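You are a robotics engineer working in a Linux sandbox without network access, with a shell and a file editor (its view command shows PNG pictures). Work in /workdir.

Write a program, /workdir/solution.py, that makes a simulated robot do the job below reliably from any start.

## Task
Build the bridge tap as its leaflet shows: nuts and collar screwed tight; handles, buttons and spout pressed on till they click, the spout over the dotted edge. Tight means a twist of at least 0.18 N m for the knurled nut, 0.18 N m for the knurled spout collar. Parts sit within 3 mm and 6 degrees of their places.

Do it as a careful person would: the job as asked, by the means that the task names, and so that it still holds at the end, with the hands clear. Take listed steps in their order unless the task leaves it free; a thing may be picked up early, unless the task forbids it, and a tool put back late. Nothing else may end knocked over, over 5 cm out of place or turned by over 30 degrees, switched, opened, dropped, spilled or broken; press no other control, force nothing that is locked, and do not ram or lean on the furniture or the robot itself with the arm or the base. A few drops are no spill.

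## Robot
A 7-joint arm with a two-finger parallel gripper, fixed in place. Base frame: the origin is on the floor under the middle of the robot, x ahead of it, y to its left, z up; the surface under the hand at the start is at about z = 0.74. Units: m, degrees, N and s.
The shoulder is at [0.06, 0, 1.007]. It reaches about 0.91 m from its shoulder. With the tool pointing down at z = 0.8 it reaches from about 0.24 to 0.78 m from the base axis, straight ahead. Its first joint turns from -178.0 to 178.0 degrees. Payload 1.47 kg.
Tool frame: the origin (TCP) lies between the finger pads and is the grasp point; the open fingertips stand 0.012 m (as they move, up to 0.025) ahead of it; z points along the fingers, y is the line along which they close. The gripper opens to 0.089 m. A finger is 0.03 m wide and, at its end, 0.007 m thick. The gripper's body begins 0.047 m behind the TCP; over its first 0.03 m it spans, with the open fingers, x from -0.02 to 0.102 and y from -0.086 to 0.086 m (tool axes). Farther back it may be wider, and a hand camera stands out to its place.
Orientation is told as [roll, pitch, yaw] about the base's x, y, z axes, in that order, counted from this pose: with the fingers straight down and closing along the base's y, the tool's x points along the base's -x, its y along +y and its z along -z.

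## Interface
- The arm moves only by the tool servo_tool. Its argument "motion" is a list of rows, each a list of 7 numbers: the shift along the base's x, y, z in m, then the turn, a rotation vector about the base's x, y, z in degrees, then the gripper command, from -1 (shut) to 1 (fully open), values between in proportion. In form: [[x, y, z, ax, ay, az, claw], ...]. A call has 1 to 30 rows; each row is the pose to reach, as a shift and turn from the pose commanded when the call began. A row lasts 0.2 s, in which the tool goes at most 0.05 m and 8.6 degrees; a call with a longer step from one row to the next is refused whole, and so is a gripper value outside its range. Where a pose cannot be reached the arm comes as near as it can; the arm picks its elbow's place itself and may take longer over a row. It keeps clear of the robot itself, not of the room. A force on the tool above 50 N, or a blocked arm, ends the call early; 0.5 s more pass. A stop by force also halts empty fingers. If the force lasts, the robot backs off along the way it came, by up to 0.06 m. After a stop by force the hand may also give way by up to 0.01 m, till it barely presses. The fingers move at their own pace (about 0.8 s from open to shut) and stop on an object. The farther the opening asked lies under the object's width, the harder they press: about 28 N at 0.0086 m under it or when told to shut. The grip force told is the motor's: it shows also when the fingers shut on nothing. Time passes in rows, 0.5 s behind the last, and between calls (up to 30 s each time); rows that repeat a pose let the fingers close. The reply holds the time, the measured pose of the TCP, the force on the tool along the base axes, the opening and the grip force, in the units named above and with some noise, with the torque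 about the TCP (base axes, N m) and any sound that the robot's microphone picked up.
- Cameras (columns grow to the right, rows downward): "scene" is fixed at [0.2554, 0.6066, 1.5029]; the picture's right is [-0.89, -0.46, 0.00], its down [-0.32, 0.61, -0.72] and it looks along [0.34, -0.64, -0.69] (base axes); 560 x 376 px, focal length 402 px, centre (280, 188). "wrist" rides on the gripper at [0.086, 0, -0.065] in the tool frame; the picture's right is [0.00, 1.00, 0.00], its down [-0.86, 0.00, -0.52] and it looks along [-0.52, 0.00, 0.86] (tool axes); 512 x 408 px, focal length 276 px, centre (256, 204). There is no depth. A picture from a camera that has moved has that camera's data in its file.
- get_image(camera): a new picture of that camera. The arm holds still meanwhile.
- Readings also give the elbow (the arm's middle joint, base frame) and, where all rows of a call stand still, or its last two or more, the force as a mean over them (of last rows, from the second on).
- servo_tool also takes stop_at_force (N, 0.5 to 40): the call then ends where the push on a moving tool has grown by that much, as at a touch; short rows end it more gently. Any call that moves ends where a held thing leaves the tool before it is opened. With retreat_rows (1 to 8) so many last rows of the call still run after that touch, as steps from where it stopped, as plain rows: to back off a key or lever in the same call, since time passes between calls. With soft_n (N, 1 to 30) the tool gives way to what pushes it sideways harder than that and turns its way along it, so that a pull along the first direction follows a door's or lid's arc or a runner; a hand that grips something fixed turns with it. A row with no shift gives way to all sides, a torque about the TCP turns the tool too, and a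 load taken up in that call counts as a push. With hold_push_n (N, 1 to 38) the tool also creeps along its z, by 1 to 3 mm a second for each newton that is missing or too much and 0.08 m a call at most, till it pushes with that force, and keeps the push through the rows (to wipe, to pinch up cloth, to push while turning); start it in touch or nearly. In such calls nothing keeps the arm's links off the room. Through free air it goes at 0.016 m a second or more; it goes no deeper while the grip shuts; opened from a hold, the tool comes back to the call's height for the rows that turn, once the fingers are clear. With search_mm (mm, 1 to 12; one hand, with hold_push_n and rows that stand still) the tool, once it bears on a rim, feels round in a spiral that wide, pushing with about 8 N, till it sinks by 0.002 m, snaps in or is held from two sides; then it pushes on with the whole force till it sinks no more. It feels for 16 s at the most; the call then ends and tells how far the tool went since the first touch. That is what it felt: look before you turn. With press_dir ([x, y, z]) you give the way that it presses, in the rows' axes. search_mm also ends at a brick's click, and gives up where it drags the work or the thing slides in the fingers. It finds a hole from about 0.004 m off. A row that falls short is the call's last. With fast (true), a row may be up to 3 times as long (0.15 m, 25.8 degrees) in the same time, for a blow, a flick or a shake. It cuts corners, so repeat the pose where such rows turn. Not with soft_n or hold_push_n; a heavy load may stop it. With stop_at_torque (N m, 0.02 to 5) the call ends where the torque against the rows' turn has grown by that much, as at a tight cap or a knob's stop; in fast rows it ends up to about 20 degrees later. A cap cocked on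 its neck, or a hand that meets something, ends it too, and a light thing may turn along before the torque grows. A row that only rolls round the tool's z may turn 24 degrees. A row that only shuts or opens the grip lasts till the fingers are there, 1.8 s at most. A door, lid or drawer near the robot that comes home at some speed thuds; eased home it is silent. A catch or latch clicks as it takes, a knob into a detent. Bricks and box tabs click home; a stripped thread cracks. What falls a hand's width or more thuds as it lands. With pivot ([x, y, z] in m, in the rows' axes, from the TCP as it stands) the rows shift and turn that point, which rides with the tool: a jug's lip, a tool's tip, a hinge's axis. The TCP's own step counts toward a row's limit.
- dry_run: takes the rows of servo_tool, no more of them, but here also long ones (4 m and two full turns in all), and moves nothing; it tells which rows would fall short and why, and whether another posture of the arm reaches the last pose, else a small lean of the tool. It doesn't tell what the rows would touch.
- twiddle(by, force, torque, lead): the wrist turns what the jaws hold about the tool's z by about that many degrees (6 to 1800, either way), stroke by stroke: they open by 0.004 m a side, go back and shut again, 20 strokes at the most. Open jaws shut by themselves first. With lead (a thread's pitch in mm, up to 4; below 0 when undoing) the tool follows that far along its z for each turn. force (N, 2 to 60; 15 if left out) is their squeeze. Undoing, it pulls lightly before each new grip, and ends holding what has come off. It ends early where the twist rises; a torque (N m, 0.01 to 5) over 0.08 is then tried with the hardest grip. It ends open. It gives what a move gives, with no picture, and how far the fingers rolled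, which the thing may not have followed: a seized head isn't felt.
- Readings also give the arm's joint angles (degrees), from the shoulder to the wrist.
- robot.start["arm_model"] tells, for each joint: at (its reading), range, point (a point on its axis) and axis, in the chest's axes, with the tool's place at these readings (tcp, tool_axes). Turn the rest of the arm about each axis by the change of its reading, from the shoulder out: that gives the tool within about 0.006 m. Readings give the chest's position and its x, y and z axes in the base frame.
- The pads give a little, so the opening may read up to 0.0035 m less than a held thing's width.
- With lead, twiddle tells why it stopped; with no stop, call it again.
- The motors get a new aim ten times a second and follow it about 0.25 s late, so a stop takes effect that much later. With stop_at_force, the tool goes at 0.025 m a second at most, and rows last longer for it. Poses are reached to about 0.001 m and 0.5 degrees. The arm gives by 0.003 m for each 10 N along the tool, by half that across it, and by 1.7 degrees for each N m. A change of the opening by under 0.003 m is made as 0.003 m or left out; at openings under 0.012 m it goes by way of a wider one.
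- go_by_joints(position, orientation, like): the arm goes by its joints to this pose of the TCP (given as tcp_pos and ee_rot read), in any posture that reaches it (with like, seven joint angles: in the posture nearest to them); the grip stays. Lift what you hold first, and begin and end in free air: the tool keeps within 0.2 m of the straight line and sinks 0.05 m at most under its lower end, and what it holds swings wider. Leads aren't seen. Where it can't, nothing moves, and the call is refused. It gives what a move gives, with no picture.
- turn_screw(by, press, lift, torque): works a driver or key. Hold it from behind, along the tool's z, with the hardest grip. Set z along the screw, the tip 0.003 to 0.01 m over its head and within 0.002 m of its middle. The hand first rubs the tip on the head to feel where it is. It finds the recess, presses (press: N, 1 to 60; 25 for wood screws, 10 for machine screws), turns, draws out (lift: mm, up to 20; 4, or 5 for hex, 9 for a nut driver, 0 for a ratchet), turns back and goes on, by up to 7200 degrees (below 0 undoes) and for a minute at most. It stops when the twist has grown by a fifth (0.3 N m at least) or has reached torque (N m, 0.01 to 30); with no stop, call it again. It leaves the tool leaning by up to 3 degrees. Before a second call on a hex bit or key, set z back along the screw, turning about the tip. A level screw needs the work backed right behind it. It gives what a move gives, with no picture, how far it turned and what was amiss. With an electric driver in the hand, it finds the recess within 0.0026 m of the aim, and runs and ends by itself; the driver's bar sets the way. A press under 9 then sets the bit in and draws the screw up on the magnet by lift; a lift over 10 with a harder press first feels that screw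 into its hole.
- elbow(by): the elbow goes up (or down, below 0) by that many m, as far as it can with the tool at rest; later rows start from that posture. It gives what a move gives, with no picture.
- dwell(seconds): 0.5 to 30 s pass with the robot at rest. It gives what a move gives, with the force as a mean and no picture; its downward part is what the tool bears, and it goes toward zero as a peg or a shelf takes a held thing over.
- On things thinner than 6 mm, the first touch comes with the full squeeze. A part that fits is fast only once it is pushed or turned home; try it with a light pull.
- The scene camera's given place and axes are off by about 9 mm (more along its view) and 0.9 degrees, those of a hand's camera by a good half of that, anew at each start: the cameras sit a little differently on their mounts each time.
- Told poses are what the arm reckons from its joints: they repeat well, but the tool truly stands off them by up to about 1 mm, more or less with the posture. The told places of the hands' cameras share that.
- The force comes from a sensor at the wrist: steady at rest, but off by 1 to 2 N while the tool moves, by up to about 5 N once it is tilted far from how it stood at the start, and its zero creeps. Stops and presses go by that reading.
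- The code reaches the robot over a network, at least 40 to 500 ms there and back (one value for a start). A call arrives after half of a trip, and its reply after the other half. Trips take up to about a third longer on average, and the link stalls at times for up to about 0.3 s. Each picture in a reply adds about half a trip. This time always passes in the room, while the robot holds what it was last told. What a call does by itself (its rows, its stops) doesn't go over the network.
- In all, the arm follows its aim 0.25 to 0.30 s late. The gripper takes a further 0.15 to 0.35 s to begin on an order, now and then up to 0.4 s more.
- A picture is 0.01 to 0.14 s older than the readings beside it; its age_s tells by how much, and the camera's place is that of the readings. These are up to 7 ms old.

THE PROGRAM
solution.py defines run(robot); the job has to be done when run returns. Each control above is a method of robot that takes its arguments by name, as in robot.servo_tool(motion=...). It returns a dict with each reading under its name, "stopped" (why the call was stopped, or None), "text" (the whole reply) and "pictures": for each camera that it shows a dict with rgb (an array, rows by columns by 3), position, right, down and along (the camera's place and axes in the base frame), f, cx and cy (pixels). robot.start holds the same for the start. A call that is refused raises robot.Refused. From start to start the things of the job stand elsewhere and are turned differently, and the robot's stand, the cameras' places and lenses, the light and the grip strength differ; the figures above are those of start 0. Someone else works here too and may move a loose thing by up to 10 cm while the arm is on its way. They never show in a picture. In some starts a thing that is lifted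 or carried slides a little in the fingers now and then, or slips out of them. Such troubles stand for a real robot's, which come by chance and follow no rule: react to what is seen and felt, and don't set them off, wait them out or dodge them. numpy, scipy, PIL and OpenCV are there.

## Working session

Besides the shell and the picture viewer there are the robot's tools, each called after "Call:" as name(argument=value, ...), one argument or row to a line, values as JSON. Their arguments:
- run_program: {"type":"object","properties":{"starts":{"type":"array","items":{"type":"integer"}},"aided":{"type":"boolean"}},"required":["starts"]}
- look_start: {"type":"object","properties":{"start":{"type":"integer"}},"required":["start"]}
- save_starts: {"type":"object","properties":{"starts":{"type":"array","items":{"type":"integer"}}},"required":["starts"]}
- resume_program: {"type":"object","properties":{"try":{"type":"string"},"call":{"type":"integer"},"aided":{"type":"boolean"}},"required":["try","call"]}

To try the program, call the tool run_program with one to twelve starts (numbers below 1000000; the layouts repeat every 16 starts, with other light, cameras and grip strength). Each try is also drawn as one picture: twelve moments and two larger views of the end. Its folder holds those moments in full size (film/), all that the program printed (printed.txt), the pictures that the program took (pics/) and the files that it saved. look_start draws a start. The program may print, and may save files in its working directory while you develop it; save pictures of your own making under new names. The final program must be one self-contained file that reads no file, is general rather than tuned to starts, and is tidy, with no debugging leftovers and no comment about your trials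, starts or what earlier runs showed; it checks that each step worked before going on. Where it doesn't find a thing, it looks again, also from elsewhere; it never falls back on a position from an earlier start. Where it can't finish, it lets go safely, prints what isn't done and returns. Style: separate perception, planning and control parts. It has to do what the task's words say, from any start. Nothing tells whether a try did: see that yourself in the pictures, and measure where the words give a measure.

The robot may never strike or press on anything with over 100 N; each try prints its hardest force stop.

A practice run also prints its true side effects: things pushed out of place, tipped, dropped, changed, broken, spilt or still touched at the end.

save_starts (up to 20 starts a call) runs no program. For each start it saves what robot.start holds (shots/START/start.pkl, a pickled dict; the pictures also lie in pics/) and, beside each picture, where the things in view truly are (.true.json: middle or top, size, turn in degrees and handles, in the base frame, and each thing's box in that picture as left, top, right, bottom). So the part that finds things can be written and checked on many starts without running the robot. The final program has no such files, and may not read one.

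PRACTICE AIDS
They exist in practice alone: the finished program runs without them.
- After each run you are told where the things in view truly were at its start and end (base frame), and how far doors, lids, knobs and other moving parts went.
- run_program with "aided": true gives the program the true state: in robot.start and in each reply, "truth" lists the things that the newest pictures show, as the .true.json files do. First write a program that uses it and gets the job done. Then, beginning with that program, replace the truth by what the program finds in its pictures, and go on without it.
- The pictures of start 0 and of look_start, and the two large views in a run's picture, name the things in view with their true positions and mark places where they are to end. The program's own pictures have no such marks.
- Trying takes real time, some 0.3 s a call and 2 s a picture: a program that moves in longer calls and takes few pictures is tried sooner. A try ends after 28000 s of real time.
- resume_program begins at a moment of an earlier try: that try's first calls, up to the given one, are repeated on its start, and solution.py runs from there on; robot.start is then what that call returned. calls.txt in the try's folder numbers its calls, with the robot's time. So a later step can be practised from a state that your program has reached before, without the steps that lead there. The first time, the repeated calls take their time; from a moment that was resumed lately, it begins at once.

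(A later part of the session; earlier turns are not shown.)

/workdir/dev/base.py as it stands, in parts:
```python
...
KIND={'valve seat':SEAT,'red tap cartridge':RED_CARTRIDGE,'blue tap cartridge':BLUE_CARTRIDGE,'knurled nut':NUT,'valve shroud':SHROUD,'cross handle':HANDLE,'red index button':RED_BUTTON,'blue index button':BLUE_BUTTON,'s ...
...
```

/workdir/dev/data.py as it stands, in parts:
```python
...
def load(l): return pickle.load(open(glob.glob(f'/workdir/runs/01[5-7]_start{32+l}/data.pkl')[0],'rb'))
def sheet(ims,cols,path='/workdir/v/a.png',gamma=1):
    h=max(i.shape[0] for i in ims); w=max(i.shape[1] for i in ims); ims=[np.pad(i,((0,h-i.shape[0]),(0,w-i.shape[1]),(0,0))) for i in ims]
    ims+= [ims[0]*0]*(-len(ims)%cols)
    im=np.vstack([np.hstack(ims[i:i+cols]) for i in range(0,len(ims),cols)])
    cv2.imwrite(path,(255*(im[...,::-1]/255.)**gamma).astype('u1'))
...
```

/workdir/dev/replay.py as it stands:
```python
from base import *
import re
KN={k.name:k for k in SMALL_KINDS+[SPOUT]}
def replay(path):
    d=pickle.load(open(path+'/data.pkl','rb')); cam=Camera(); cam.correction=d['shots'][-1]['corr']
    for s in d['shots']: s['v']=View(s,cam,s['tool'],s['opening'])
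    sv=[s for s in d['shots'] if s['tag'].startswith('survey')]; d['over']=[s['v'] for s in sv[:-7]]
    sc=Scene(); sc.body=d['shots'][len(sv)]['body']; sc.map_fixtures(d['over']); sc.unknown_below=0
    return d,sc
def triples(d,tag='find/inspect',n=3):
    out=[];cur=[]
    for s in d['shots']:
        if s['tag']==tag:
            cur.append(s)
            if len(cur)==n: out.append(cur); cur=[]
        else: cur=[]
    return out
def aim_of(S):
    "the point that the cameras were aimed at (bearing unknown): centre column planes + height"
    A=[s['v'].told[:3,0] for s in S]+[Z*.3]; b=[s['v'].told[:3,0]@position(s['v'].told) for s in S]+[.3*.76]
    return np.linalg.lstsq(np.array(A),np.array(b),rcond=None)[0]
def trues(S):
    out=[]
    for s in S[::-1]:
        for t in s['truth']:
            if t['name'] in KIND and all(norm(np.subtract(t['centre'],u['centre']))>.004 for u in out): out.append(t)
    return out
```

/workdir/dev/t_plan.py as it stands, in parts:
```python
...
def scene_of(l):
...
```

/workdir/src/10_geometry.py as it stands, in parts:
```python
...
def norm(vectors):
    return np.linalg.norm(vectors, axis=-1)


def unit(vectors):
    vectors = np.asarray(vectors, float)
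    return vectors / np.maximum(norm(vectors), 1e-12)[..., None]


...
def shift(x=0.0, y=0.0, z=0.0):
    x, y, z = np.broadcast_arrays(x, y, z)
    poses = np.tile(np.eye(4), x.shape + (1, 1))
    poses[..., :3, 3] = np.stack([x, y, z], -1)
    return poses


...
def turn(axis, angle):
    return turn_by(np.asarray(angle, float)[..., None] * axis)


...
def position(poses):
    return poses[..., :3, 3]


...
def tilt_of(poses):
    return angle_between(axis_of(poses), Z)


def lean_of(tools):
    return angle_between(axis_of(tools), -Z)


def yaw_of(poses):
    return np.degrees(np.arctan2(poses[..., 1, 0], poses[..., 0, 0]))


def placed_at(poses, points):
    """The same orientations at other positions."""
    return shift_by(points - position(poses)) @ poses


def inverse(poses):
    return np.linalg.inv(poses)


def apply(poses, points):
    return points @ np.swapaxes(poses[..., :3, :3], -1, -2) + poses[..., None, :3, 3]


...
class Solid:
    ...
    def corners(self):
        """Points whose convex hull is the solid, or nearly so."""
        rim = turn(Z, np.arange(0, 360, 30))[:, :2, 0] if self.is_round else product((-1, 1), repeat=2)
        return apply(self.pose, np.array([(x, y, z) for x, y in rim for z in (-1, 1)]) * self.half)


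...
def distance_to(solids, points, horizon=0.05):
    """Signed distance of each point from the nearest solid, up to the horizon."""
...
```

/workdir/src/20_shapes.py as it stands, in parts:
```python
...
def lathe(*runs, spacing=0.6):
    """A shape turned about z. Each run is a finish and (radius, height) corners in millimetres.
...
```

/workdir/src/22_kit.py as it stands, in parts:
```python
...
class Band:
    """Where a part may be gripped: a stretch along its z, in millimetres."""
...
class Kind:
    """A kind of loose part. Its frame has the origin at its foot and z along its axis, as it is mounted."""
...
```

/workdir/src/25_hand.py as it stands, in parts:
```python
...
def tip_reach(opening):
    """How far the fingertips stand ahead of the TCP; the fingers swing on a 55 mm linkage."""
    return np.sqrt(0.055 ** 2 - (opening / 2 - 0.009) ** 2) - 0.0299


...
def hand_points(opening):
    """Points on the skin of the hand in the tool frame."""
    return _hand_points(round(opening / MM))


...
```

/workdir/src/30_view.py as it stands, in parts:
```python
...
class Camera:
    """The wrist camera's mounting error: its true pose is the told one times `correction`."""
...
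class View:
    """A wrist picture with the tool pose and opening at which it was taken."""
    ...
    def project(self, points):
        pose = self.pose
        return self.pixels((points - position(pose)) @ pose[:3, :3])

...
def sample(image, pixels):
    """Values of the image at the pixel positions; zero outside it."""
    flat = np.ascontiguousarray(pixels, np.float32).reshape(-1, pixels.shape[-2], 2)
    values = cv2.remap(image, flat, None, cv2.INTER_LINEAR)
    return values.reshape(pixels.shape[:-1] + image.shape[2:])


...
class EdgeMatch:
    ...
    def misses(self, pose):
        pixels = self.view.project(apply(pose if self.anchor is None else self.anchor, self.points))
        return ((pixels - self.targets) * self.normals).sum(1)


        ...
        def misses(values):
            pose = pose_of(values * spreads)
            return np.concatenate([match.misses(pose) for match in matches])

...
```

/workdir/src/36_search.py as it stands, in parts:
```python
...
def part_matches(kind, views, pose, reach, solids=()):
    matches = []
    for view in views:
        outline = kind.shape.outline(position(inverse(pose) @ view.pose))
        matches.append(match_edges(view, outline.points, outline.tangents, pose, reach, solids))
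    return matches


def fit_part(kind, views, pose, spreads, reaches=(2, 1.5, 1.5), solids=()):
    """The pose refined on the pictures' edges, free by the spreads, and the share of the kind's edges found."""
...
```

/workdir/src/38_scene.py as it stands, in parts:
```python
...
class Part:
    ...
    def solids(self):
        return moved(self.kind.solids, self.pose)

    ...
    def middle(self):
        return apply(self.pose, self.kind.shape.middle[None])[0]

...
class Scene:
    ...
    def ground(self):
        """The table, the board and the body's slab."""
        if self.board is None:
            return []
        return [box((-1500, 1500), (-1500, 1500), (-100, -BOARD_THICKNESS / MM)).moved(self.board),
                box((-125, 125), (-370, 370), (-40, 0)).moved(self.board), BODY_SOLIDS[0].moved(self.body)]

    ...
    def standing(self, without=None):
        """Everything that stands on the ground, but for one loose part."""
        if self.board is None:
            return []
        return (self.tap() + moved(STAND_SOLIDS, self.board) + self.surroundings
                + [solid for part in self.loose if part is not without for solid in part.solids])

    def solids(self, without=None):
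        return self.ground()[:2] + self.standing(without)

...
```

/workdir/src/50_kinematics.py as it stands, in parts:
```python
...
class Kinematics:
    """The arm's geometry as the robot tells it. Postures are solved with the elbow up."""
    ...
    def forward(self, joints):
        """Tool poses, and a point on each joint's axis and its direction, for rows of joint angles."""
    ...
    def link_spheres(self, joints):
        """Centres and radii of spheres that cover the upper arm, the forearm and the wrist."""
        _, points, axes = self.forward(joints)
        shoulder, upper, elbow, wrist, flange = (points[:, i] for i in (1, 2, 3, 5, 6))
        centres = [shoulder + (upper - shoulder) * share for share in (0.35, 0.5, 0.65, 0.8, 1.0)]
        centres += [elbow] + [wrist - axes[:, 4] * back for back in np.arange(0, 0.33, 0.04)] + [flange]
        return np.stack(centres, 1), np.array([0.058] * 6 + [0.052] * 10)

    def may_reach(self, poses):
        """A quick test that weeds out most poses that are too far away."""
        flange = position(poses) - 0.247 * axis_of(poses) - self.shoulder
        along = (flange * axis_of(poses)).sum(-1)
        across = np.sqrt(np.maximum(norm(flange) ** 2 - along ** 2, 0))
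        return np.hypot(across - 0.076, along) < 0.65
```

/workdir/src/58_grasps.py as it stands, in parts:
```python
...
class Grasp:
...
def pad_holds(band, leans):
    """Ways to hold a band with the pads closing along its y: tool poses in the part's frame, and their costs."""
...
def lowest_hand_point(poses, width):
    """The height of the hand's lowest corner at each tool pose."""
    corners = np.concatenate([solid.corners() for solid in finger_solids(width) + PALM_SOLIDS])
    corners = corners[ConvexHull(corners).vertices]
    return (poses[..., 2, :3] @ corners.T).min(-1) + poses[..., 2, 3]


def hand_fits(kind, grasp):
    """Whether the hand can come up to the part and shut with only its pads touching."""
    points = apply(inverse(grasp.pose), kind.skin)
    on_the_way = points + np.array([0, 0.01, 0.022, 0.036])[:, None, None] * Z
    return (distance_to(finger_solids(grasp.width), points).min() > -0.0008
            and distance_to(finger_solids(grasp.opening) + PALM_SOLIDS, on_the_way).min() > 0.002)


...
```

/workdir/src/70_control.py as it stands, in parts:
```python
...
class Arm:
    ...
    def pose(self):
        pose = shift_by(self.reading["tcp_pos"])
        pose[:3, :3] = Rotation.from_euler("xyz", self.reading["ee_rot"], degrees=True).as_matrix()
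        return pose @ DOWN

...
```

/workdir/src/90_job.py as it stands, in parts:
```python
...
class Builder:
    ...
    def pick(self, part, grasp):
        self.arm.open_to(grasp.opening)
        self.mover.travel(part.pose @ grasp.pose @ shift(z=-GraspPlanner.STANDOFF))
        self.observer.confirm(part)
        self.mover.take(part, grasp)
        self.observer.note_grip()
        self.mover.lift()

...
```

```bash
cd /workdir/dev; cat > t_x.py <<'E'
from replay import *
R=pickle.load(open('../v/rings.pkl','rb'))
def flip(k): return shift(z=k.height)@turn(X,180)
M={SEAT:Kind('s',lathe((WHITE,(4.4,0),(11,0),(12,1),(12,10),(4.4,10)),(HIDDEN,(4.4,10),(4.4,0))),[],[]),
   BUSH:Kind('b',lathe((BLACK,(9,0),(10.2,0),(11,.8),(11,12),(9,12),(8.3,11.3),(8.3,.7),(9,0))),[],[])}
def score(k,W,P):
    P,sh=fit_part(k,W,P,[.002,.002,1e-4,.001,.001,.001],(2,1.5,1.5))
    m=part_matches(k,W,P,1.5); w=np.concatenate([x.weights for x in m]); e=np.concatenate([x.misses(P) for x in m])
    return (w*np.exp(-e**2/2/.35**2)).mean()
res={}
for tag,t,S,corr,B in R:
    cam=Camera(); cam.correction=corr; W=[View(s,cam,s['tool'],s['opening']) for s in S]; k=KIND[t['name']]
    P=shift(*t['centre'][:2],B[2,3]-(.012 if t['foot_top_z'][0]<.745 else 0)); P,sh=fit_part(k,W,P,[.002,.002,1e-4,.001,.001,.001],(3,2,1.5))
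    f=[score(M[k],W,P)-score(M[k],W,P@flip(M[k]))]
    rad=k.bands[0].radius*MM; prof=[];gl=[]
    for v in W:
        e=position(v.pose)-position(P); r,a=np.meshgrid(rad-np.array([1.5 if k is BUSH else 2.5,1.1,.8,.5,.2])*MM,np.arctan2(e[1],e[0])+np.linspace(-np.pi,np.pi,73)[:-1],indexing='ij')
        im=sample(v.rgb.astype('f4').mean(2),v.project(position(P)+np.stack([r*np.cos(a),r*np.sin(a),0*r+k.height],-1)))
        face=np.median(im[0]); prof.append(im/face-1); gl.append((im[3:,36-8:36+9].max()/face-1))
    prof=np.concatenate(prof,1); f+=[prof[1].std(),prof[2].std(),prof[3].std(),np.sort(prof[3])[-8],max(gl),np.mean(gl)]
    res.setdefault((t['name'],t['tilt']),[]).append(f)
np.set_printoptions(precision=2)
for k in sorted(res): a=np.array(res[k]); print(k); print(a if k[1] else np.array([a.min(0),np.median(a,0),a.max(0)]))
E
OMP_NUM_THREADS=1 python3 t_x.py
```

```text
('spout bush', 0)
[[ 0.05  0.04  0.05  0.05  0.05  0.02 -0.01]
 [ 0.12  0.07  0.07  0.09  0.16  0.11  0.07]
 [ 0.23  0.1   0.1   0.19  0.68  0.26  0.18]]
('spout bush', 180)
[[ 0.07  0.14  0.26  0.38  0.88  1.04  0.58]
 [-0.01  0.11  0.24  0.4   1.    1.35  0.86]
 [-0.01  0.27  0.37  0.48  1.28  1.67  0.97]]
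('valve seat', 0)
[[ 0.21  0.01  0.02  0.04 -0.03 -0.02 -0.05]
 [ 0.39  0.03  0.04  0.08  0.07  0.08  0.05]
 [ 0.51  0.15  0.16  0.16  0.22  0.34  0.23]]
('valve seat', 180)
[[-0.15  0.16  0.21  0.23  0.19  0.24 -0.  ]
 [-0.24  0.18  0.24  0.27  0.27  0.37  0.02]]
```

```bash
cd /workdir/dev; cat > t_x.py <<'E'
from replay import *
R=pickle.load(open('../v/rings.pkl','rb'))
def flip(k): return shift(z=k.height)@turn(X,180)
def score(k,W,P):
    P,sh=fit_part(k,W,P,[.002,.002,1e-4,.001,.001,.001],(2,1.5,1.5))
    m=part_matches(k,W,P,1.5); w=np.concatenate([x.weights for x in m]); e=np.concatenate([x.misses(P) for x in m])
    return (w*np.exp(-e**2/2/.35**2)).mean(),sh
D=[]
for tag,t,S,corr,B in R:
    if 'bush' not in t['name']: continue
    cam=Camera(); cam.correction=corr; W=[View(s,cam,s['tool'],s['opening']) for s in S]; k=BUSH
    P=shift(*t['centre'][:2],B[2,3]-(.012 if t['foot_top_z'][0]<.745 else 0)); P,sh=fit_part(k,W,P,[.002,.002,1e-4,.001,.001,.001],(3,2,1.5)); D.append((W,P,t['tilt']>0))
np.set_printoptions(precision=2)
for c,ci,ri in ((.6,.6,8.2),(.8,.6,8.2),(1,.6,8.2),(.8,.8,8.2),(1,1,8.2),(.8,.8,8.4),(.8,.8,8.0),(.6,.6,8.4),(.8,.4,8.4)):
    k=Kind('b',lathe((BLACK,(ri+ci,0),(11-c,0),(11,c),(11,12),(ri+ci,12),(ri,12-ci),(ri,ci),(ri+ci,0))),[],[])
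    a=np.array([[score(k,W,P),score(k,W,P@flip(k))] for W,P,inv in D]); inv=np.array([x[2] for x in D]); d=a[:,0]-a[:,1]
    print(c,ci,ri,'fit',a[~inv,0].mean(0),'up',d[~inv].min(0),np.median(d[~inv],0),'inv',d[inv].T.ravel())
E
OMP_NUM_THREADS=1 python3 t_x.py
```

```text
0.6 0.6 8.2 fit [0.43 0.66] up [0.02 0.06] [0.1  0.13] inv [ 0.07 -0.05  0.02  0.03 -0.09 -0.05]
0.8 0.6 8.2 fit [0.45 0.66] up [0.05 0.08] [0.12 0.17] inv [ 0.06 -0.05 -0.   -0.   -0.1  -0.05]
1 0.6 8.2 fit [0.45 0.66] up [0.04 0.09] [0.14 0.19] inv [ 0.04 -0.01  0.01  0.01 -0.07 -0.04]
0.8 0.8 8.2 fit [0.43 0.64] up [0.04 0.04] [0.11 0.15] inv [ 0.06 -0.03  0.    0.03 -0.07 -0.06]
1 1 8.2 fit [0.41 0.6 ] up [-0.    0.04] [0.1  0.11] inv [ 0.   -0.03  0.01 -0.01 -0.06 -0.02]
0.8 0.8 8.4 fit [0.42 0.61] up [0.03 0.04] [0.12 0.13] inv [ 0.03 -0.02  0.01  0.01 -0.07 -0.01]
0.8 0.8 8.0 fit [0.42 0.64] up [0.01 0.05] [0.11 0.16] inv [ 0.05 -0.06 -0.01 -0.01 -0.08 -0.05]
0.6 0.6 8.4 fit [0.42 0.65] up [0.04 0.05] [0.09 0.13] inv [ 0.06 -0.04 -0.    0.02 -0.06 -0.02]
0.8 0.4 8.4 fit [0.45 0.67] up [0.05 0.07] [0.14 0.18] inv [ 0.07 -0.05 -0.01  0.01 -0.07 -0.04]
```

```bash
cd /workdir/dev; python3 - <<'E'
import re,glob,collections,numpy as np
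D=collections.defaultdict(list)
for f in glob.glob('runs/021_*/log.txt'):
    L=open(f).read().splitlines()
    for i,l in enumerate(L):
        m=re.search(r'locate_held \[(.*?)\].*d\[(.*?)\] tilt (\d+)',l)
        if m and i+3<len(L):
            h=re.search(r'hover_over\((.*?) \(.*?\[(.*?)\]',L[i+2]); t=re.search(r'feel_down.*tcp \[(.*?)\]',L[i+3])
            if h and t: e=np.array(m[1].split(),float); D[h[1].split()[-1]].append((e[2],float(t[1].split()[2])-float(h[2].split()[2]),e[4],int(m[3])%180))
np.set_printoptions(precision=1,suppress=True,linewidth=200)
for k,v in D.items(): a=np.array(v); print(k,'\n est  ',a[:,0],'\n touch',a[:,1],'\n sd with est %.2f without %.2f'%(np.median(abs(a[:,1]-np.median(a[:,1]))),np.median(abs(a[:,1]+a[:,0]-np.median(a[:,1]+a[:,0])))),'swing',[(x[2],x[3]) for x in v if x[2] or x[3]>1])
E
```

```text
seat 
 est   [-0.   0.  -0.4 -0.3  0.6 -0.1  0.3 -0.1  0.2 -0.5  0.4  0.1 -0.3  0.3 -0.   0.1 -0.4 -0.3  0.3 -0.6 -0.5  0.1] 
 touch [26.2 25.5 26.2 27.4 24.8 28.6 25.6 26.  26.9 28.9 27.2 25.5 26.  27.5 25.8 25.7 28.6 25.9 25.2 26.  27.5 26.3] 
 sd with est 0.60 without 0.45 swing []
cartridge 
 est   [ 0.  -0.1  0.3  0.1 -0.1 -0.3  0.1 -0.  -1.2 -0.5  0.1 -0.4 -0.  -1.   0.1 -0.3  0.3  0.1  0.1 -0.4  0.3 -0.4] 
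 touch [18.  17.1 16.1 17.5 16.7 17.1 16.1 18.  18.8 18.  17.4 17.1 16.9 17.8 16.3 17.4 17.  17.5 17.1 18.  17.4 17.6] 
 sd with est 0.40 without 0.40 swing [(np.float64(1.2), 0), (np.float64(1.4), 0), (np.float64(1.1), 0)]
nut 
 est   [ 0.4 -0.1  0.3 -0.2 -0.5  0.   0.7  0.1 -0.8  0.4 -0.1  0.1 -0.6  0.2  0.3 -0.3 -0.4  0.2] 
 touch [4.  4.9 6.9 4.7 4.9 4.2 3.7 5.3 5.1 3.8 4.9 4.9 7.1 4.  3.3 5.6 5.  4.6] 
 sd with est 0.55 without 0.30 swing []
shroud 
 est   [ 0.7  0.1 -0.2 -0.4  0.2  0.3 -0.  -0.3  0.1  0.1 -0.1 -0.1 -1.2 -0.4 -0.2 -0.1 -0.2  0.4] 
 touch [ 0.   0.4 15.4  0.2  0.3 -0.2  0.   0.8  0.2  0.1  0.1 -0.3  1.2  0.7  0.8  0.7  0.5 15.6] 
 sd with est 0.35 without 0.30 swing []
handle 
 est   [-0.1 -0.2 -0.  -0.1 -0.8  0.4  0.2  0.6  0.4  0.5 -0.  -0.3  0.2 -0.1 -0.1  0.3 -0.1 -0.3] 
 touch [13.2  1.3 12.3  7.5 13.3  0.9  1.1 12.7 13.4  0.5  1.6 14.2 12.8 13.4 12.1  0.6  2.  12.8] 
 sd with est 1.60 without 1.70 swing [(np.float64(0.0), 2)]
button 
 est   [ 0.3 -0.6  0.4 -0.7 -1.7 -0.5 -0.6 -0.6 -0.4 -0.1  0.2 -0.3 -0.4  0.6 -0.2 -1.3  1.3  0.1  0.1 -0.7] 
 touch [3.6 4.5 4.1 3.8 3.7 4.4 6.  5.2 4.9 1.8 4.1 3.6 4.9 4.3 4.1 4.6 3.9 4.8 4.2 5.2] 
 sd with est 0.50 without 0.40 swing [(np.float64(-3.8), 0), (np.float64(8.4), 0)]
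bush 
 est   [ 0.1  0.4  1.  -0.5  0.6  0.4  0.9 -0.  -0.3] 
 touch [3.6 1.6 2.6 4.3 3.6 3.4 3.6 4.1 4. ] 
 sd with est 0.40 without 0.20 swing []
collar 
 est   [-0.5  0.1 -0.5 -0.7  0.4 -0.1] 
 touch [7.6 3.7 5.  5.7 3.9 4.9] 
 sd with est 0.90 without 0.35 swing []
spout 
 est   [-0.1  0.8  0.4  1.6] 
 touch [-0.4 -0.5  0.3 -0.3] 
 sd with est 0.10 without 0.50 swing [(np.float64(-0.5), 0), (np.float64(-0.9), 0)]
```

```bash
cd /workdir/dev; python3 - <<'E'
import re,glob,numpy as np
for kind in('cross handle','valve shroud','spout collar','knurled nut'):
  print(kind)
  for f in sorted(glob.glob('runs/021_*/log.txt')):
    L=open(f).read().splitlines()
    for i,l in enumerate(L):
        h=re.search(r'hover_over\('+kind+r'.*?\[(.*?)\]',l)
        if h:
            H=np.array(h[1].split(),float); o=[]
            for m in L[i+1:]:
                t=re.search(r'(feel_down|press|screw)\(.*tcp \[(.*?)\]',m)
                if t: o.append(t[1][0]+str((np.array(t[2].split(),float)-H).round(1).tolist()).replace(' ',''))
                elif 'snap' not in m and 'twiddle' not in m: break
            if len(o)>(1 if 'shroud' in kind else 2) or 'handle' in kind and float(o[0].split(',')[-1][:-1])>5: print('  ',f[14:16],' '.join(o))
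E
sed -n 52,60p runs/021_start69/log.txt | cut -c1-220
```

```text
cross handle
   65 f[-0.2,0.7,13.3] f[0.7,1.2,13.9] f[0.2,0.7,13.8] f[0.0,0.7,13.1] f[-0.3,0.9,2.3] p[-0.4,0.4,0.6]
   67 f[0.1,-0.2,12.7] p[-0.3,-0.3,-1.2]
   71 f[-0.4,-0.4,14.2] f[-0.3,-0.5,14.0] f[-0.4,0.1,6.6] p[-0.2,-0.2,-0.2]
   72 f[0.0,0.0,13.4] f[0.4,-0.1,13.4] f[0.9,0.6,14.1] f[-0.4,0.1,12.7] p[-0.5,-0.4,-0.8]
   73 f[-0.4,-0.4,12.3] p[-0.4,-0.7,-0.6]
   73 f[-0.5,-0.4,7.5] p[0.3,-0.4,-0.6]
   75 f[0.4,-0.3,13.2] f[0.7,0.3,14.6] f[0.2,0.0,14.3] f[0.2,0.2,13.3] f[-0.1,-0.3,2.1] p[-0.4,-0.1,-0.3]
   76 f[0.2,-0.2,12.1] p[0.0,-0.6,-0.7]
   77 f[-0.1,0.2,12.8] p[0.1,-0.2,-0.8]
   77 f[-0.7,0.6,13.4] f[0.6,0.1,13.9] f[1.2,1.0,13.4] f[0.3,0.6,5.4] p[-0.7,-0.1,-0.8]
   79 f[0.2,-0.6,12.8] p[0.4,-0.8,0.6]
valve shroud
   73 f[-0.3,0.7,15.4] f[0.7,-0.3,15.6] f[0.1,0.6,15.0] f[0.0,0.6,-0.2]
   79 f[0.5,0.5,15.6] f[1.2,-0.5,15.9] f[1.0,1.3,15.8] f[-0.1,-0.2,14.6] f[-0.3,-0.4,-0.8]
spout collar
   75 f[0.1,-0.6,7.6] f[0.7,-1.0,4.9] s[0.5,-0.4,0.6]
knurled nut
    locate_body [-0.3  0.1  0.   0.   0.   0.1]
#298 480s hover_over(blue cartridge (blue side)) -> [ 639.9 -340.   900.8] t180 y45 
#306 494s feel_down(0.0259, 0.0015) -> True tcp [ 639.9 -340.5  917.9] w8.0 F[-1. -0. -1.]
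#318 515s press(30, 0.8978) ->  tcp [ 639.7 -339.9  899. ] w8.0 F[-0. -0.  0.]
#325 528s feel_down(0.0270) -> True tcp [ 640.  -340.2  921.9] w0.0 F[-0.  0.  0.]
   #332 servo_tool stopped in row 4: the arm was blocked; the commanded pose is now the measured one [] 
#332 540s press(40, 0.9189) !! a straight move fell short: stopped in row 4: the arm was blocked; the commanded pose is now the measured one | tcp [ 640.7 -340.4  921.8] w0.0 F[-1.  1. 41.]
#332 540s press_on_top(blue cartridge (blue side)) !! a straight move fell short: stopped in row 4: the arm was blocked; the commanded pose is now the measured one | tcp [ 640.7 -340.4  921.8] w0.0 F[-1.  1. 41.]
trying again, as a straight move fell short: stopped in row 4: the arm was blocked; the commanded pose is now the measured one
```

```bash
cd /workdir/dev; export OMP_NUM_THREADS=1; (python3 t_plan.py 10 > /tmp/a.txt & python3 t_plan.py 14 4 > /tmp/b.txt; wait); cat /tmp/a.txt /tmp/b.txt | cut -c1-330; cat > t_x.py <<'E'
from t_plan import *
ims=[]
for l in (10,14):
    d,sc=scene_of(l); kin=Kinematics(d['start']); print(l,'shoulder',kin.shoulder,'body',position(sc.body),yaw_of(sc.body))
    for p in sc.loose: print('  ',p.kind.name,p.middle,(apply(inverse(sc.board),p.middle[None])[0]*1e3).round(),'R %.3f tilt %.0f'%(norm((p.middle-kin.shoulder)[:2]),tilt_of(p.pose))) if norm((p.middle-kin.shoulder)[:2])>.7 or 'button' in p.kind.name else 0
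    ims.append(cv2.resize(d['start']['pictures']['scene']['rgb'],None,fx=1.4,fy=1.4))
sheet(ims,2)
E
python3 t_x.py
```

```text
layout 10
   knurled nut (0)  [tilt 0 R 0.86 SPOUT AWAY(array([ 0.15,  0.27, -0.  ]), np.float64(30.0), array([0.   , 0.018, 0.122])) FAIL] 5.2s
   red button (0)  [tilt 0 R 0.72 SPOUT AWAY(array([ 0.15,  0.33, -0.  ]), np.float64(90.0), array([0.   , 0.017, 0.11 ])) FAIL] 1.0s
   spout (array([0.   , 0.007, 0.102]), array([-0.   , -0.5  , -0.866]), array([ 0.   ,  0.866, -0.5  ])) 0.2s
layout 14
   cross handle (0)  [tilt 0 R 0.80 SPOUT AWAY(array([-0.26,  0.3 , -0.  ]), np.float64(90.0), array([-0.   , -0.017,  0.11 ])) FAIL] 3.6s
   spout (array([-0.   , -0.006,  0.102]), array([ 0.   ,  0.707, -0.707]), array([-0.   , -0.707, -0.707])) 1.1s
layout 4
   cross handle (56)  [tilt 55 R 0.78 SPOUT AWAY(array([-0.26,  0.37, -0.  ]), np.float64(90.0), array([-0.   , -0.017,  0.11 ])) w42 gap14 pick 13 place 59 ->8 aloft -0 mid(2,-9)] direct 3.8s
   spout (array([-0.   , -0.006,  0.102]), array([ 0.   ,  0.707, -0.707]), array([-0.   , -0.707, -0.707])) 1.1s
10 shoulder [0.06  0.    1.007] body [0.61  0.2   0.752] -179.96187175374794
   blue cartridge [0.783 0.042 0.751] [-174.  159.   -1.] R 0.724 tilt 91
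   valve shroud [0.691 0.387 0.765] [ -82. -186.   14.] R 0.740 tilt 0
   red button [0.561 0.519 0.76 ] [  48. -318.    8.] R 0.721 tilt 0
   knurled nut [0.719 0.547 0.758] [-110. -346.    6.] R 0.856 tilt 0
   cross handle [0.605 0.465 0.766] [   4. -264.   14.] R 0.716 tilt 0
   blue button [ 0.741 -0.179  0.748] [-132.  380.   -4.] R 0.704 tilt 0
14 shoulder [0.06  0.    1.007] body [ 0.64  -0.05   0.752] 0.031268855356392636
   spout [ 0.728 -0.315  0.863] [  88. -264.  110.] R 0.739 tilt 0
   valve shroud [ 0.774 -0.16   0.763] [ 134. -109.   10.] R 0.732 tilt 29
   spout bush [0.76  0.124 0.758] [120. 175.   6.] R 0.711 tilt 0
   red button [ 0.66  -0.385  0.76 ] [  20. -334.    8.] R 0.713 tilt 0
   cross handle [ 0.796 -0.313  0.754] [ 156. -262.    2.] R 0.800 tilt 0
   blue button [0.599 0.275 0.76 ] [-41. 326.   8.] R 0.605 tilt 0
```

View /workdir/v/a.png

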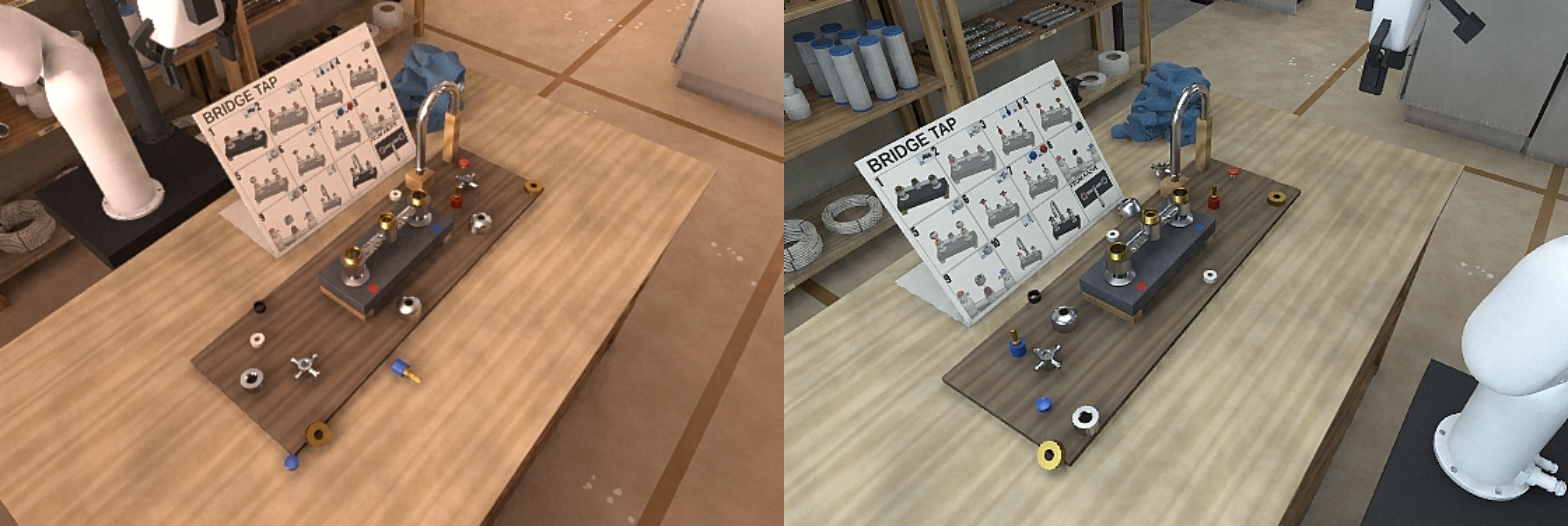

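```bash
cd /workdir/dev; export OMP_NUM_THREADS=1; cat > t_x.py <<'E'
from t_plan import *
from scipy.optimize import minimize
d,sc=scene_of(10); kin=Kinematics(d['start']); nut=[p for p in sc.loose if p.kind is NUT and p.middle[1]>.5][0]
print('limits',kin.limits.tolist()); leaf=sc.surroundings[:1]; print('leaflet top corners',sorted(leaf[0].corners().round(3).tolist(),key=lambda c:-c[2])[:4])
print([t for t in d['shots'][0]['truth'] if 'leaf' in t['name']][:1])
j=np.array([[40,70,0,50,0,-20,0.]]); T,P,A=kin.forward(j); print(P[0].round(3),position(T))
others=[s for s in sc.solids(nut) if not any(s is x for x in sc.surroundings) ]
sc.loose=[nut]; others=[s for s in sc.solids(nut) if not any(s is x for x in sc.surroundings) ]
def solve(target,tipx,w,level):
    best=None; rng=np.random.default_rng(0); hp=hand_points(w)[::3]
    def parts(q):
        T,P,A=kin.forward(q[None]); c,r=kin.link_spheres(q[None]); tip=apply(T[0],np.array([[q_t*tipx,0,tip_reach(w)-.002] for q_t in(1,)]))[0]
        line=np.concatenate([np.linspace(c[0,i],c[0,i+1],4) for i in range(len(r)-1)])
        return T[0],tip,distance_to(leaf,line,.2).min(),(distance_to(others,c[0],.2)-r).min(),distance_to(others,apply(T[0],hp),.05).min()
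    for k in range(10):
        q0=np.array([40,70,0,45,0,-20,0.])+rng.normal(size=7)*[4,5,25,8,30,15,0]+[0,0,0,0,180*(k%3==2),60*(k%3==2),180*(k%2)]
        cons=[dict(type='eq',fun=lambda q:np.r_[(parts(q)[1]-target)*100,parts(q)[0][2,1]*10] if level else (parts(q)[1]-target)*100),dict(type='ineq',fun=lambda q:np.array(parts(q)[3:])*100-[.3,.1])]
        r=minimize(lambda q:-parts(q)[2]*1000,q0,method='SLSQP',constraints=cons,options=dict(maxiter=60,eps=.01))
        T,tip,a,b,c=parts(r.x)
        if norm(tip-target)<.001 and b>0 and c>0 and (best is None or a>best[0]): best=(a,r.x.round(),lean_of(T).round(),b,c)
    return best
u=unit((nut.middle-kin.shoulder)*[1,1,0])
for name,t,tx,w,lv in(('grasp',nut.middle+.003*Z+.001*u,.012,.036,1),('grasp',nut.middle+.003*Z+.001*u,-.012,.036,1),('drag',nut.middle+.008*Z-.008*u,.014,0,0),('drag',nut.middle+.008*Z-.008*u,-.014,0,0)): print(name,tx,solve(t,tx,w,lv))
E
time python3 t_x.py
```

```text
limits [[-171.0, 171.0], [-112.0, 114.0], [-171.0, 171.0], [1.0, 177.0], [-171.0, 171.0], [-91.0, 174.0], [-171.0, 171.0]]
leaflet top corners [[0.303, 0.512, 1.004], [0.284, 0.08, 1.004], [0.292, 0.512, 0.998], [0.273, 0.081, 0.998]]
[]
[[0.06  0.    1.007]
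 [0.06  0.    1.007]
 [0.271 0.177 1.107]
 [0.285 0.189 1.058]
 [0.542 0.404 0.954]
 [0.542 0.404 0.954]
 [0.625 0.474 1.012]] [[0.738 0.569 0.986]]
grasp 0.012 (np.float64(0.017200000844845457), array([ 29.,  81.,  29.,  37., -34.,  27., 184.]), np.float64(39.0), np.float64(0.061438192200963825), np.float64(0.0010003178003403432))
grasp -0.012 (np.float64(0.04454704315455362), array([ 19.,  80.,  43.,  54., 217.,  26., 106.]), np.float64(66.0), np.float64(0.008572830119363321), np.float64(0.0010000029342598221))
drag 0.014 (np.float64(0.065301113095718), array([ 43.,  68.,  -8.,  63., -19.,   6., 337.]), np.float64(45.0), np.float64(0.030018903437978105), np.float64(0.0009979057747646417))
drag -0.014 (np.float64(0.06467817029408271), array([ 40.,  68.,   2.,  62.,  17.,   7., 208.]), np.float64(43.0), np.float64(0.04278389000421356), np.float64(0.0010000015923851344))
real	1m38.809s
user	1m38.307s
sys	0m0.096s
```

```bash
cd /workdir/dev; export OMP_NUM_THREADS=1; cat > t_x.py <<'E'
from t_plan import *
d,sc=scene_of(10); kin=Kinematics(d['start']); nut=[p for p in sc.loose if p.kind is NUT and p.middle[1]>.5][0]; leaf=sc.surroundings[:1]
u=unit((nut.middle-kin.shoulder)*[1,1,0]); head=np.degrees(np.arctan2(u[1],u[0]))
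for name,back,h,w in(('grasp',.0046,.002,.036),('grasp2',.009,.002,.036),('drag',.008,.0145,0),('drag',.013,.0145,0)):
  for flip in (0,180):
    lean=np.arange(30,75,7.5); R=turn(Z,head)@turn(Y,-lean)@DOWN@turn(Z,flip)
    c=np.array([[sx*.015,0,tip_reach(w)] for sx in(1,-1)]); cw=apply(R,c); low=cw[np.arange(len(R)),cw[...,2].argmin(1)]
    T=placed_at(R,position(nut.pose)-back*u+h*Z-low); J,ok=kin.solve(T); C,r=kin.link_spheres(J)
    D=distance_to(leaf,C,.2); print(name,back,flip,(D.min(1)*1e3).round(),D.argmin(1),ok*1,(lowest_hand_point(T,w)-.752).round(3))
print(J.round()[2],C[2,3:9])
E
python3 t_x.py; ls runs/017_start42 runs/016_start42 runs/015_start42 2>/dev/null | head -20; python3 -c "
import pickle;d=pickle.load(open('/workdir/shots/0/start.pkl','rb'));print(d['arm_model']);print(d.keys())"
```

```text
grasp 0.0046 0 [10. 12. 39. 41. 30.  9.] [4 5 5 5 5 5] [0 0 0 0 0 0] [ 0.002  0.001 -0.015 -0.03  -0.045 -0.059]
grasp 0.0046 180 [ 9. 12. 40. 41. 30.  9.] [5 5 5 5 5 5] [0 1 1 1 1 1] [ 0.002  0.002  0.002  0.002  0.002 -0.006]
grasp2 0.009 0 [10. 26. 47. 47. 36. 14.] [4 5 5 5 5 5] [0 0 0 0 0 0] [ 0.002  0.001 -0.015 -0.03  -0.045 -0.059]
grasp2 0.009 180 [ 7. 26. 47. 48. 36. 14.] [5 5 5 5 5 5] [0 1 1 1 1 1] [ 0.002  0.002  0.002  0.002  0.002 -0.006]
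drag 0.008 0 [11. 33. 55. 56. 45. 25.] [5 5 5 5 5 5] [0 0 0 0 0 0] [ 0.014  0.013 -0.002 -0.018 -0.032 -0.046]
drag 0.008 180 [ 2. 33. 55. 56. 45. 25.] [5 5 5 5 5 5] [0 1 1 1 1 1] [0.014 0.014 0.014 0.014 0.014 0.006]
drag 0.013 0 [ 0. 45. 62. 62. 51. 30.] [5 5 5 5 5 5] [0 0 0 0 0 0] [ 0.014  0.013 -0.002 -0.018 -0.032 -0.046]
drag 0.013 180 [ 0. 45. 62. 62. 51. 30.] [5 5 5 5 5 5] [0 1 1 1 1 1] [0.014 0.014 0.014 0.014 0.014 0.006]
[40. 68.  0. 60. -0.  7.  0.] [[0.228 0.139 1.094]
 [0.269 0.174 1.115]
 [0.284 0.186 1.067]
 [0.528 0.389 0.915]
 [0.504 0.369 0.94 ]
 [0.48  0.349 0.965]]
runs/016_start42:
calls.txt
data.pkl
film
film.png
log.txt
pics
printed.txt
solution.py
{'at': [-20.56, -11.1, -22.62, 100.67, -4.23, 89.71, 137.22], 'range': [[-175.0, 175.0], [-116.0, 118.0], [-175.0, 175.0], [-3.0, 181.0], [-175.0, 175.0], [-95.0, 178.0], [-175.0, 175.0]], 'point': [[0.06, 0.0, 0.0], [0.06, 0.0, 0.0], [0.0072, 0.0198, 0.2875], [0.0446, -0.0158, 0.2968], [0.2925, -0.2529, 0.3718], [0.2925, -0.2529, 0.3718], [0.3482, -0.3044, 0.2746]], 'axis': [[0.0, 0.0, 1.0], [0.3512, 0.9363, 0.0], [-0.1803, 0.0676, 0.9813], [0.6776, 0.7317, 0.0741], [0.7341, -0.6791, -0.0069], [0.6791, 0.7341, 0.0003], [-0.0012, 0.0015, -1.0]], 'slides': [False, False, False, False, False, False, False], 'tcp': [0.348, -0.3042, 0.1248], 'tool_axes': [[-1.0, -0.0002, 0.0012], [-0.0002, 1.0, 0.0015], [-0.0012, 0.0015, -1.0]]}
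dict_keys(['stopped', 'text', 'time_s', 'tcp_pos', 'ee_rot', 'force', 'wrist_torque', 'gripper_width', 'grasp_force', 'joint angles', 'elbow', 'chest position', 'chest axes', 'pictures', 'arm_model'])
```

```bash
cd /workdir/dev; export OMP_NUM_THREADS=1; cat > t_x.py <<'E'
from t_plan import *
def study(l,kind,pick,bands,keep_spout=False):
    d,sc=scene_of(l); kin=Kinematics(d['start']); p=[p for p in sc.loose if p.kind is kind and pick(p)][0]; sc.loose=[p]+sc.loose[:1]*keep_spout; out=[]
    st=sc.standing(p); gr=sc.ground()[:2]
    for band in bands:
        poses,costs=pad_holds(band,np.arange(-75,76,7.5)); sp=np.array(band.spins,float)
        G=(turn(Z,sp)[:,None]@poses).reshape(-1,4,4); T=p.pose@G
        ok=kin.may_reach(T)&(lowest_hand_point(T,band.width)>p.pose[2,3]+.0012); G,T=G[ok],T[ok]
        pts=np.concatenate([hand_points(band.width+.008),hand_points(band.width)[::3]])
        room=np.concatenate([distance_to(st,apply(x,pts[::5]),.02).min(1) for x in np.array_split(T,len(T)//2000+1)]); i=np.argsort(-room)[:6000]; G,T=G[i],T[i]
        J,ok=kin.solve(T); G,T,J=G[ok],T[ok],J[ok]
        room=np.concatenate([distance_to(st,apply(x,pts),.02).min(1) for x in np.array_split(T,len(T)//500+1)]); C,r=kin.link_spheres(J); link=(distance_to(st+gr,C,.1)-r).min(1); n=0
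        for i in np.argsort(-np.minimum(room,link+.006)):
            if hand_fits(kind,Grasp(G[i],band.width,band.width+.008)):
                b=inverse(sc.board)@T[i]; print(l,kind.name,band.radius,'room %.1f link %.0f lean %.0f'%(room[i]*1e3,link[i]*1e3,lean_of(T[i])),'z',b[:3,2].round(2),'x',b[:3,0].round(2),J[i].round()); n+=1
                if n==3: break
study(10,RED_BUTTON,lambda p:1,[Band(10.5,5,12.5,tuple(np.arange(0,360,7.5)))])
study(14,HANDLE,lambda p:p.middle[0]>.78,[Band(11.1,22,28)]+HANDLE.bands[1:])
E
python3 t_x.py
```

```text
10 red button 10.5 room -0.2 link 24 lean 60 z [ 0.33 -0.8  -0.5 ] x [ 0.19 -0.46  0.87] [  30.   64.    0.   65.   69.   67. -122.]
10 red button 10.5 room -0.2 link 24 lean 60 z [ 0.33 -0.8  -0.5 ] x [ 0.19 -0.46  0.87] [  30.   64.    0.   64.   69.   67. -122.]
10 red button 10.5 room -0.8 link -4 lean 60 z [ 0.44 -0.75 -0.5 ] x [ 0.25 -0.43  0.87] [  29.   72.    0.   50.   63.   76. -118.]
14 cross handle 11.1 room 18.4 link 42 lean 38 z [ 0.34 -0.51 -0.79] x [ 0.44 -0.66  0.61] [-19.  63.   0.  60. -43.  33.  69.]
14 cross handle 11.1 room 17.4 link 42 lean 38 z [ 0.34 -0.51 -0.79] x [ 0.44 -0.66  0.61] [-19.  63.   0.  60. -43.  33.  69.]
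14 cross handle 11.1 room 16.8 link 42 lean 30 z [ 0.28 -0.42 -0.87] x [ 0.48 -0.72  0.5 ] [-19.  68.   0.  50. -27.  41.  54.]
14 cross handle 27 room -10.5 link -3 lean 23 z [ 0.38  0.02 -0.92] x [0.92 0.06 0.38] [-26.  71.   0.  44.  15.  46. -38.]
14 cross handle 27 room -10.5 link -3 lean 23 z [ 0.38  0.02 -0.92] x [0.92 0.06 0.38] [-26.  71.   0.  44.  15.  46. -38.]
14 cross handle 27 room -10.5 link -3 lean 23 z [ 0.38  0.02 -0.92] x [-0.92 -0.06 -0.38] [-26.  71.   0.  44.  15.  46. 142.]
14 cross handle 21.1 room 13.1 link 42 lean 23 z [ 0.29 -0.25 -0.92] x [ 0.69 -0.61  0.38] [-21.  62.   0.  62. -13.  36.  30.]
14 cross handle 21.1 room 13.1 link 42 lean 23 z [ 0.29 -0.25 -0.92] x [ 0.69 -0.61  0.38] [-21.  62.   0.  62. -13.  36.  30.]
14 cross handle 21.1 room 13.1 link 42 lean 23 z [ 0.29 -0.25 -0.92] x [ 0.69 -0.61  0.38] [-21.  62.   0.  62. -13.  36.  30.]
```

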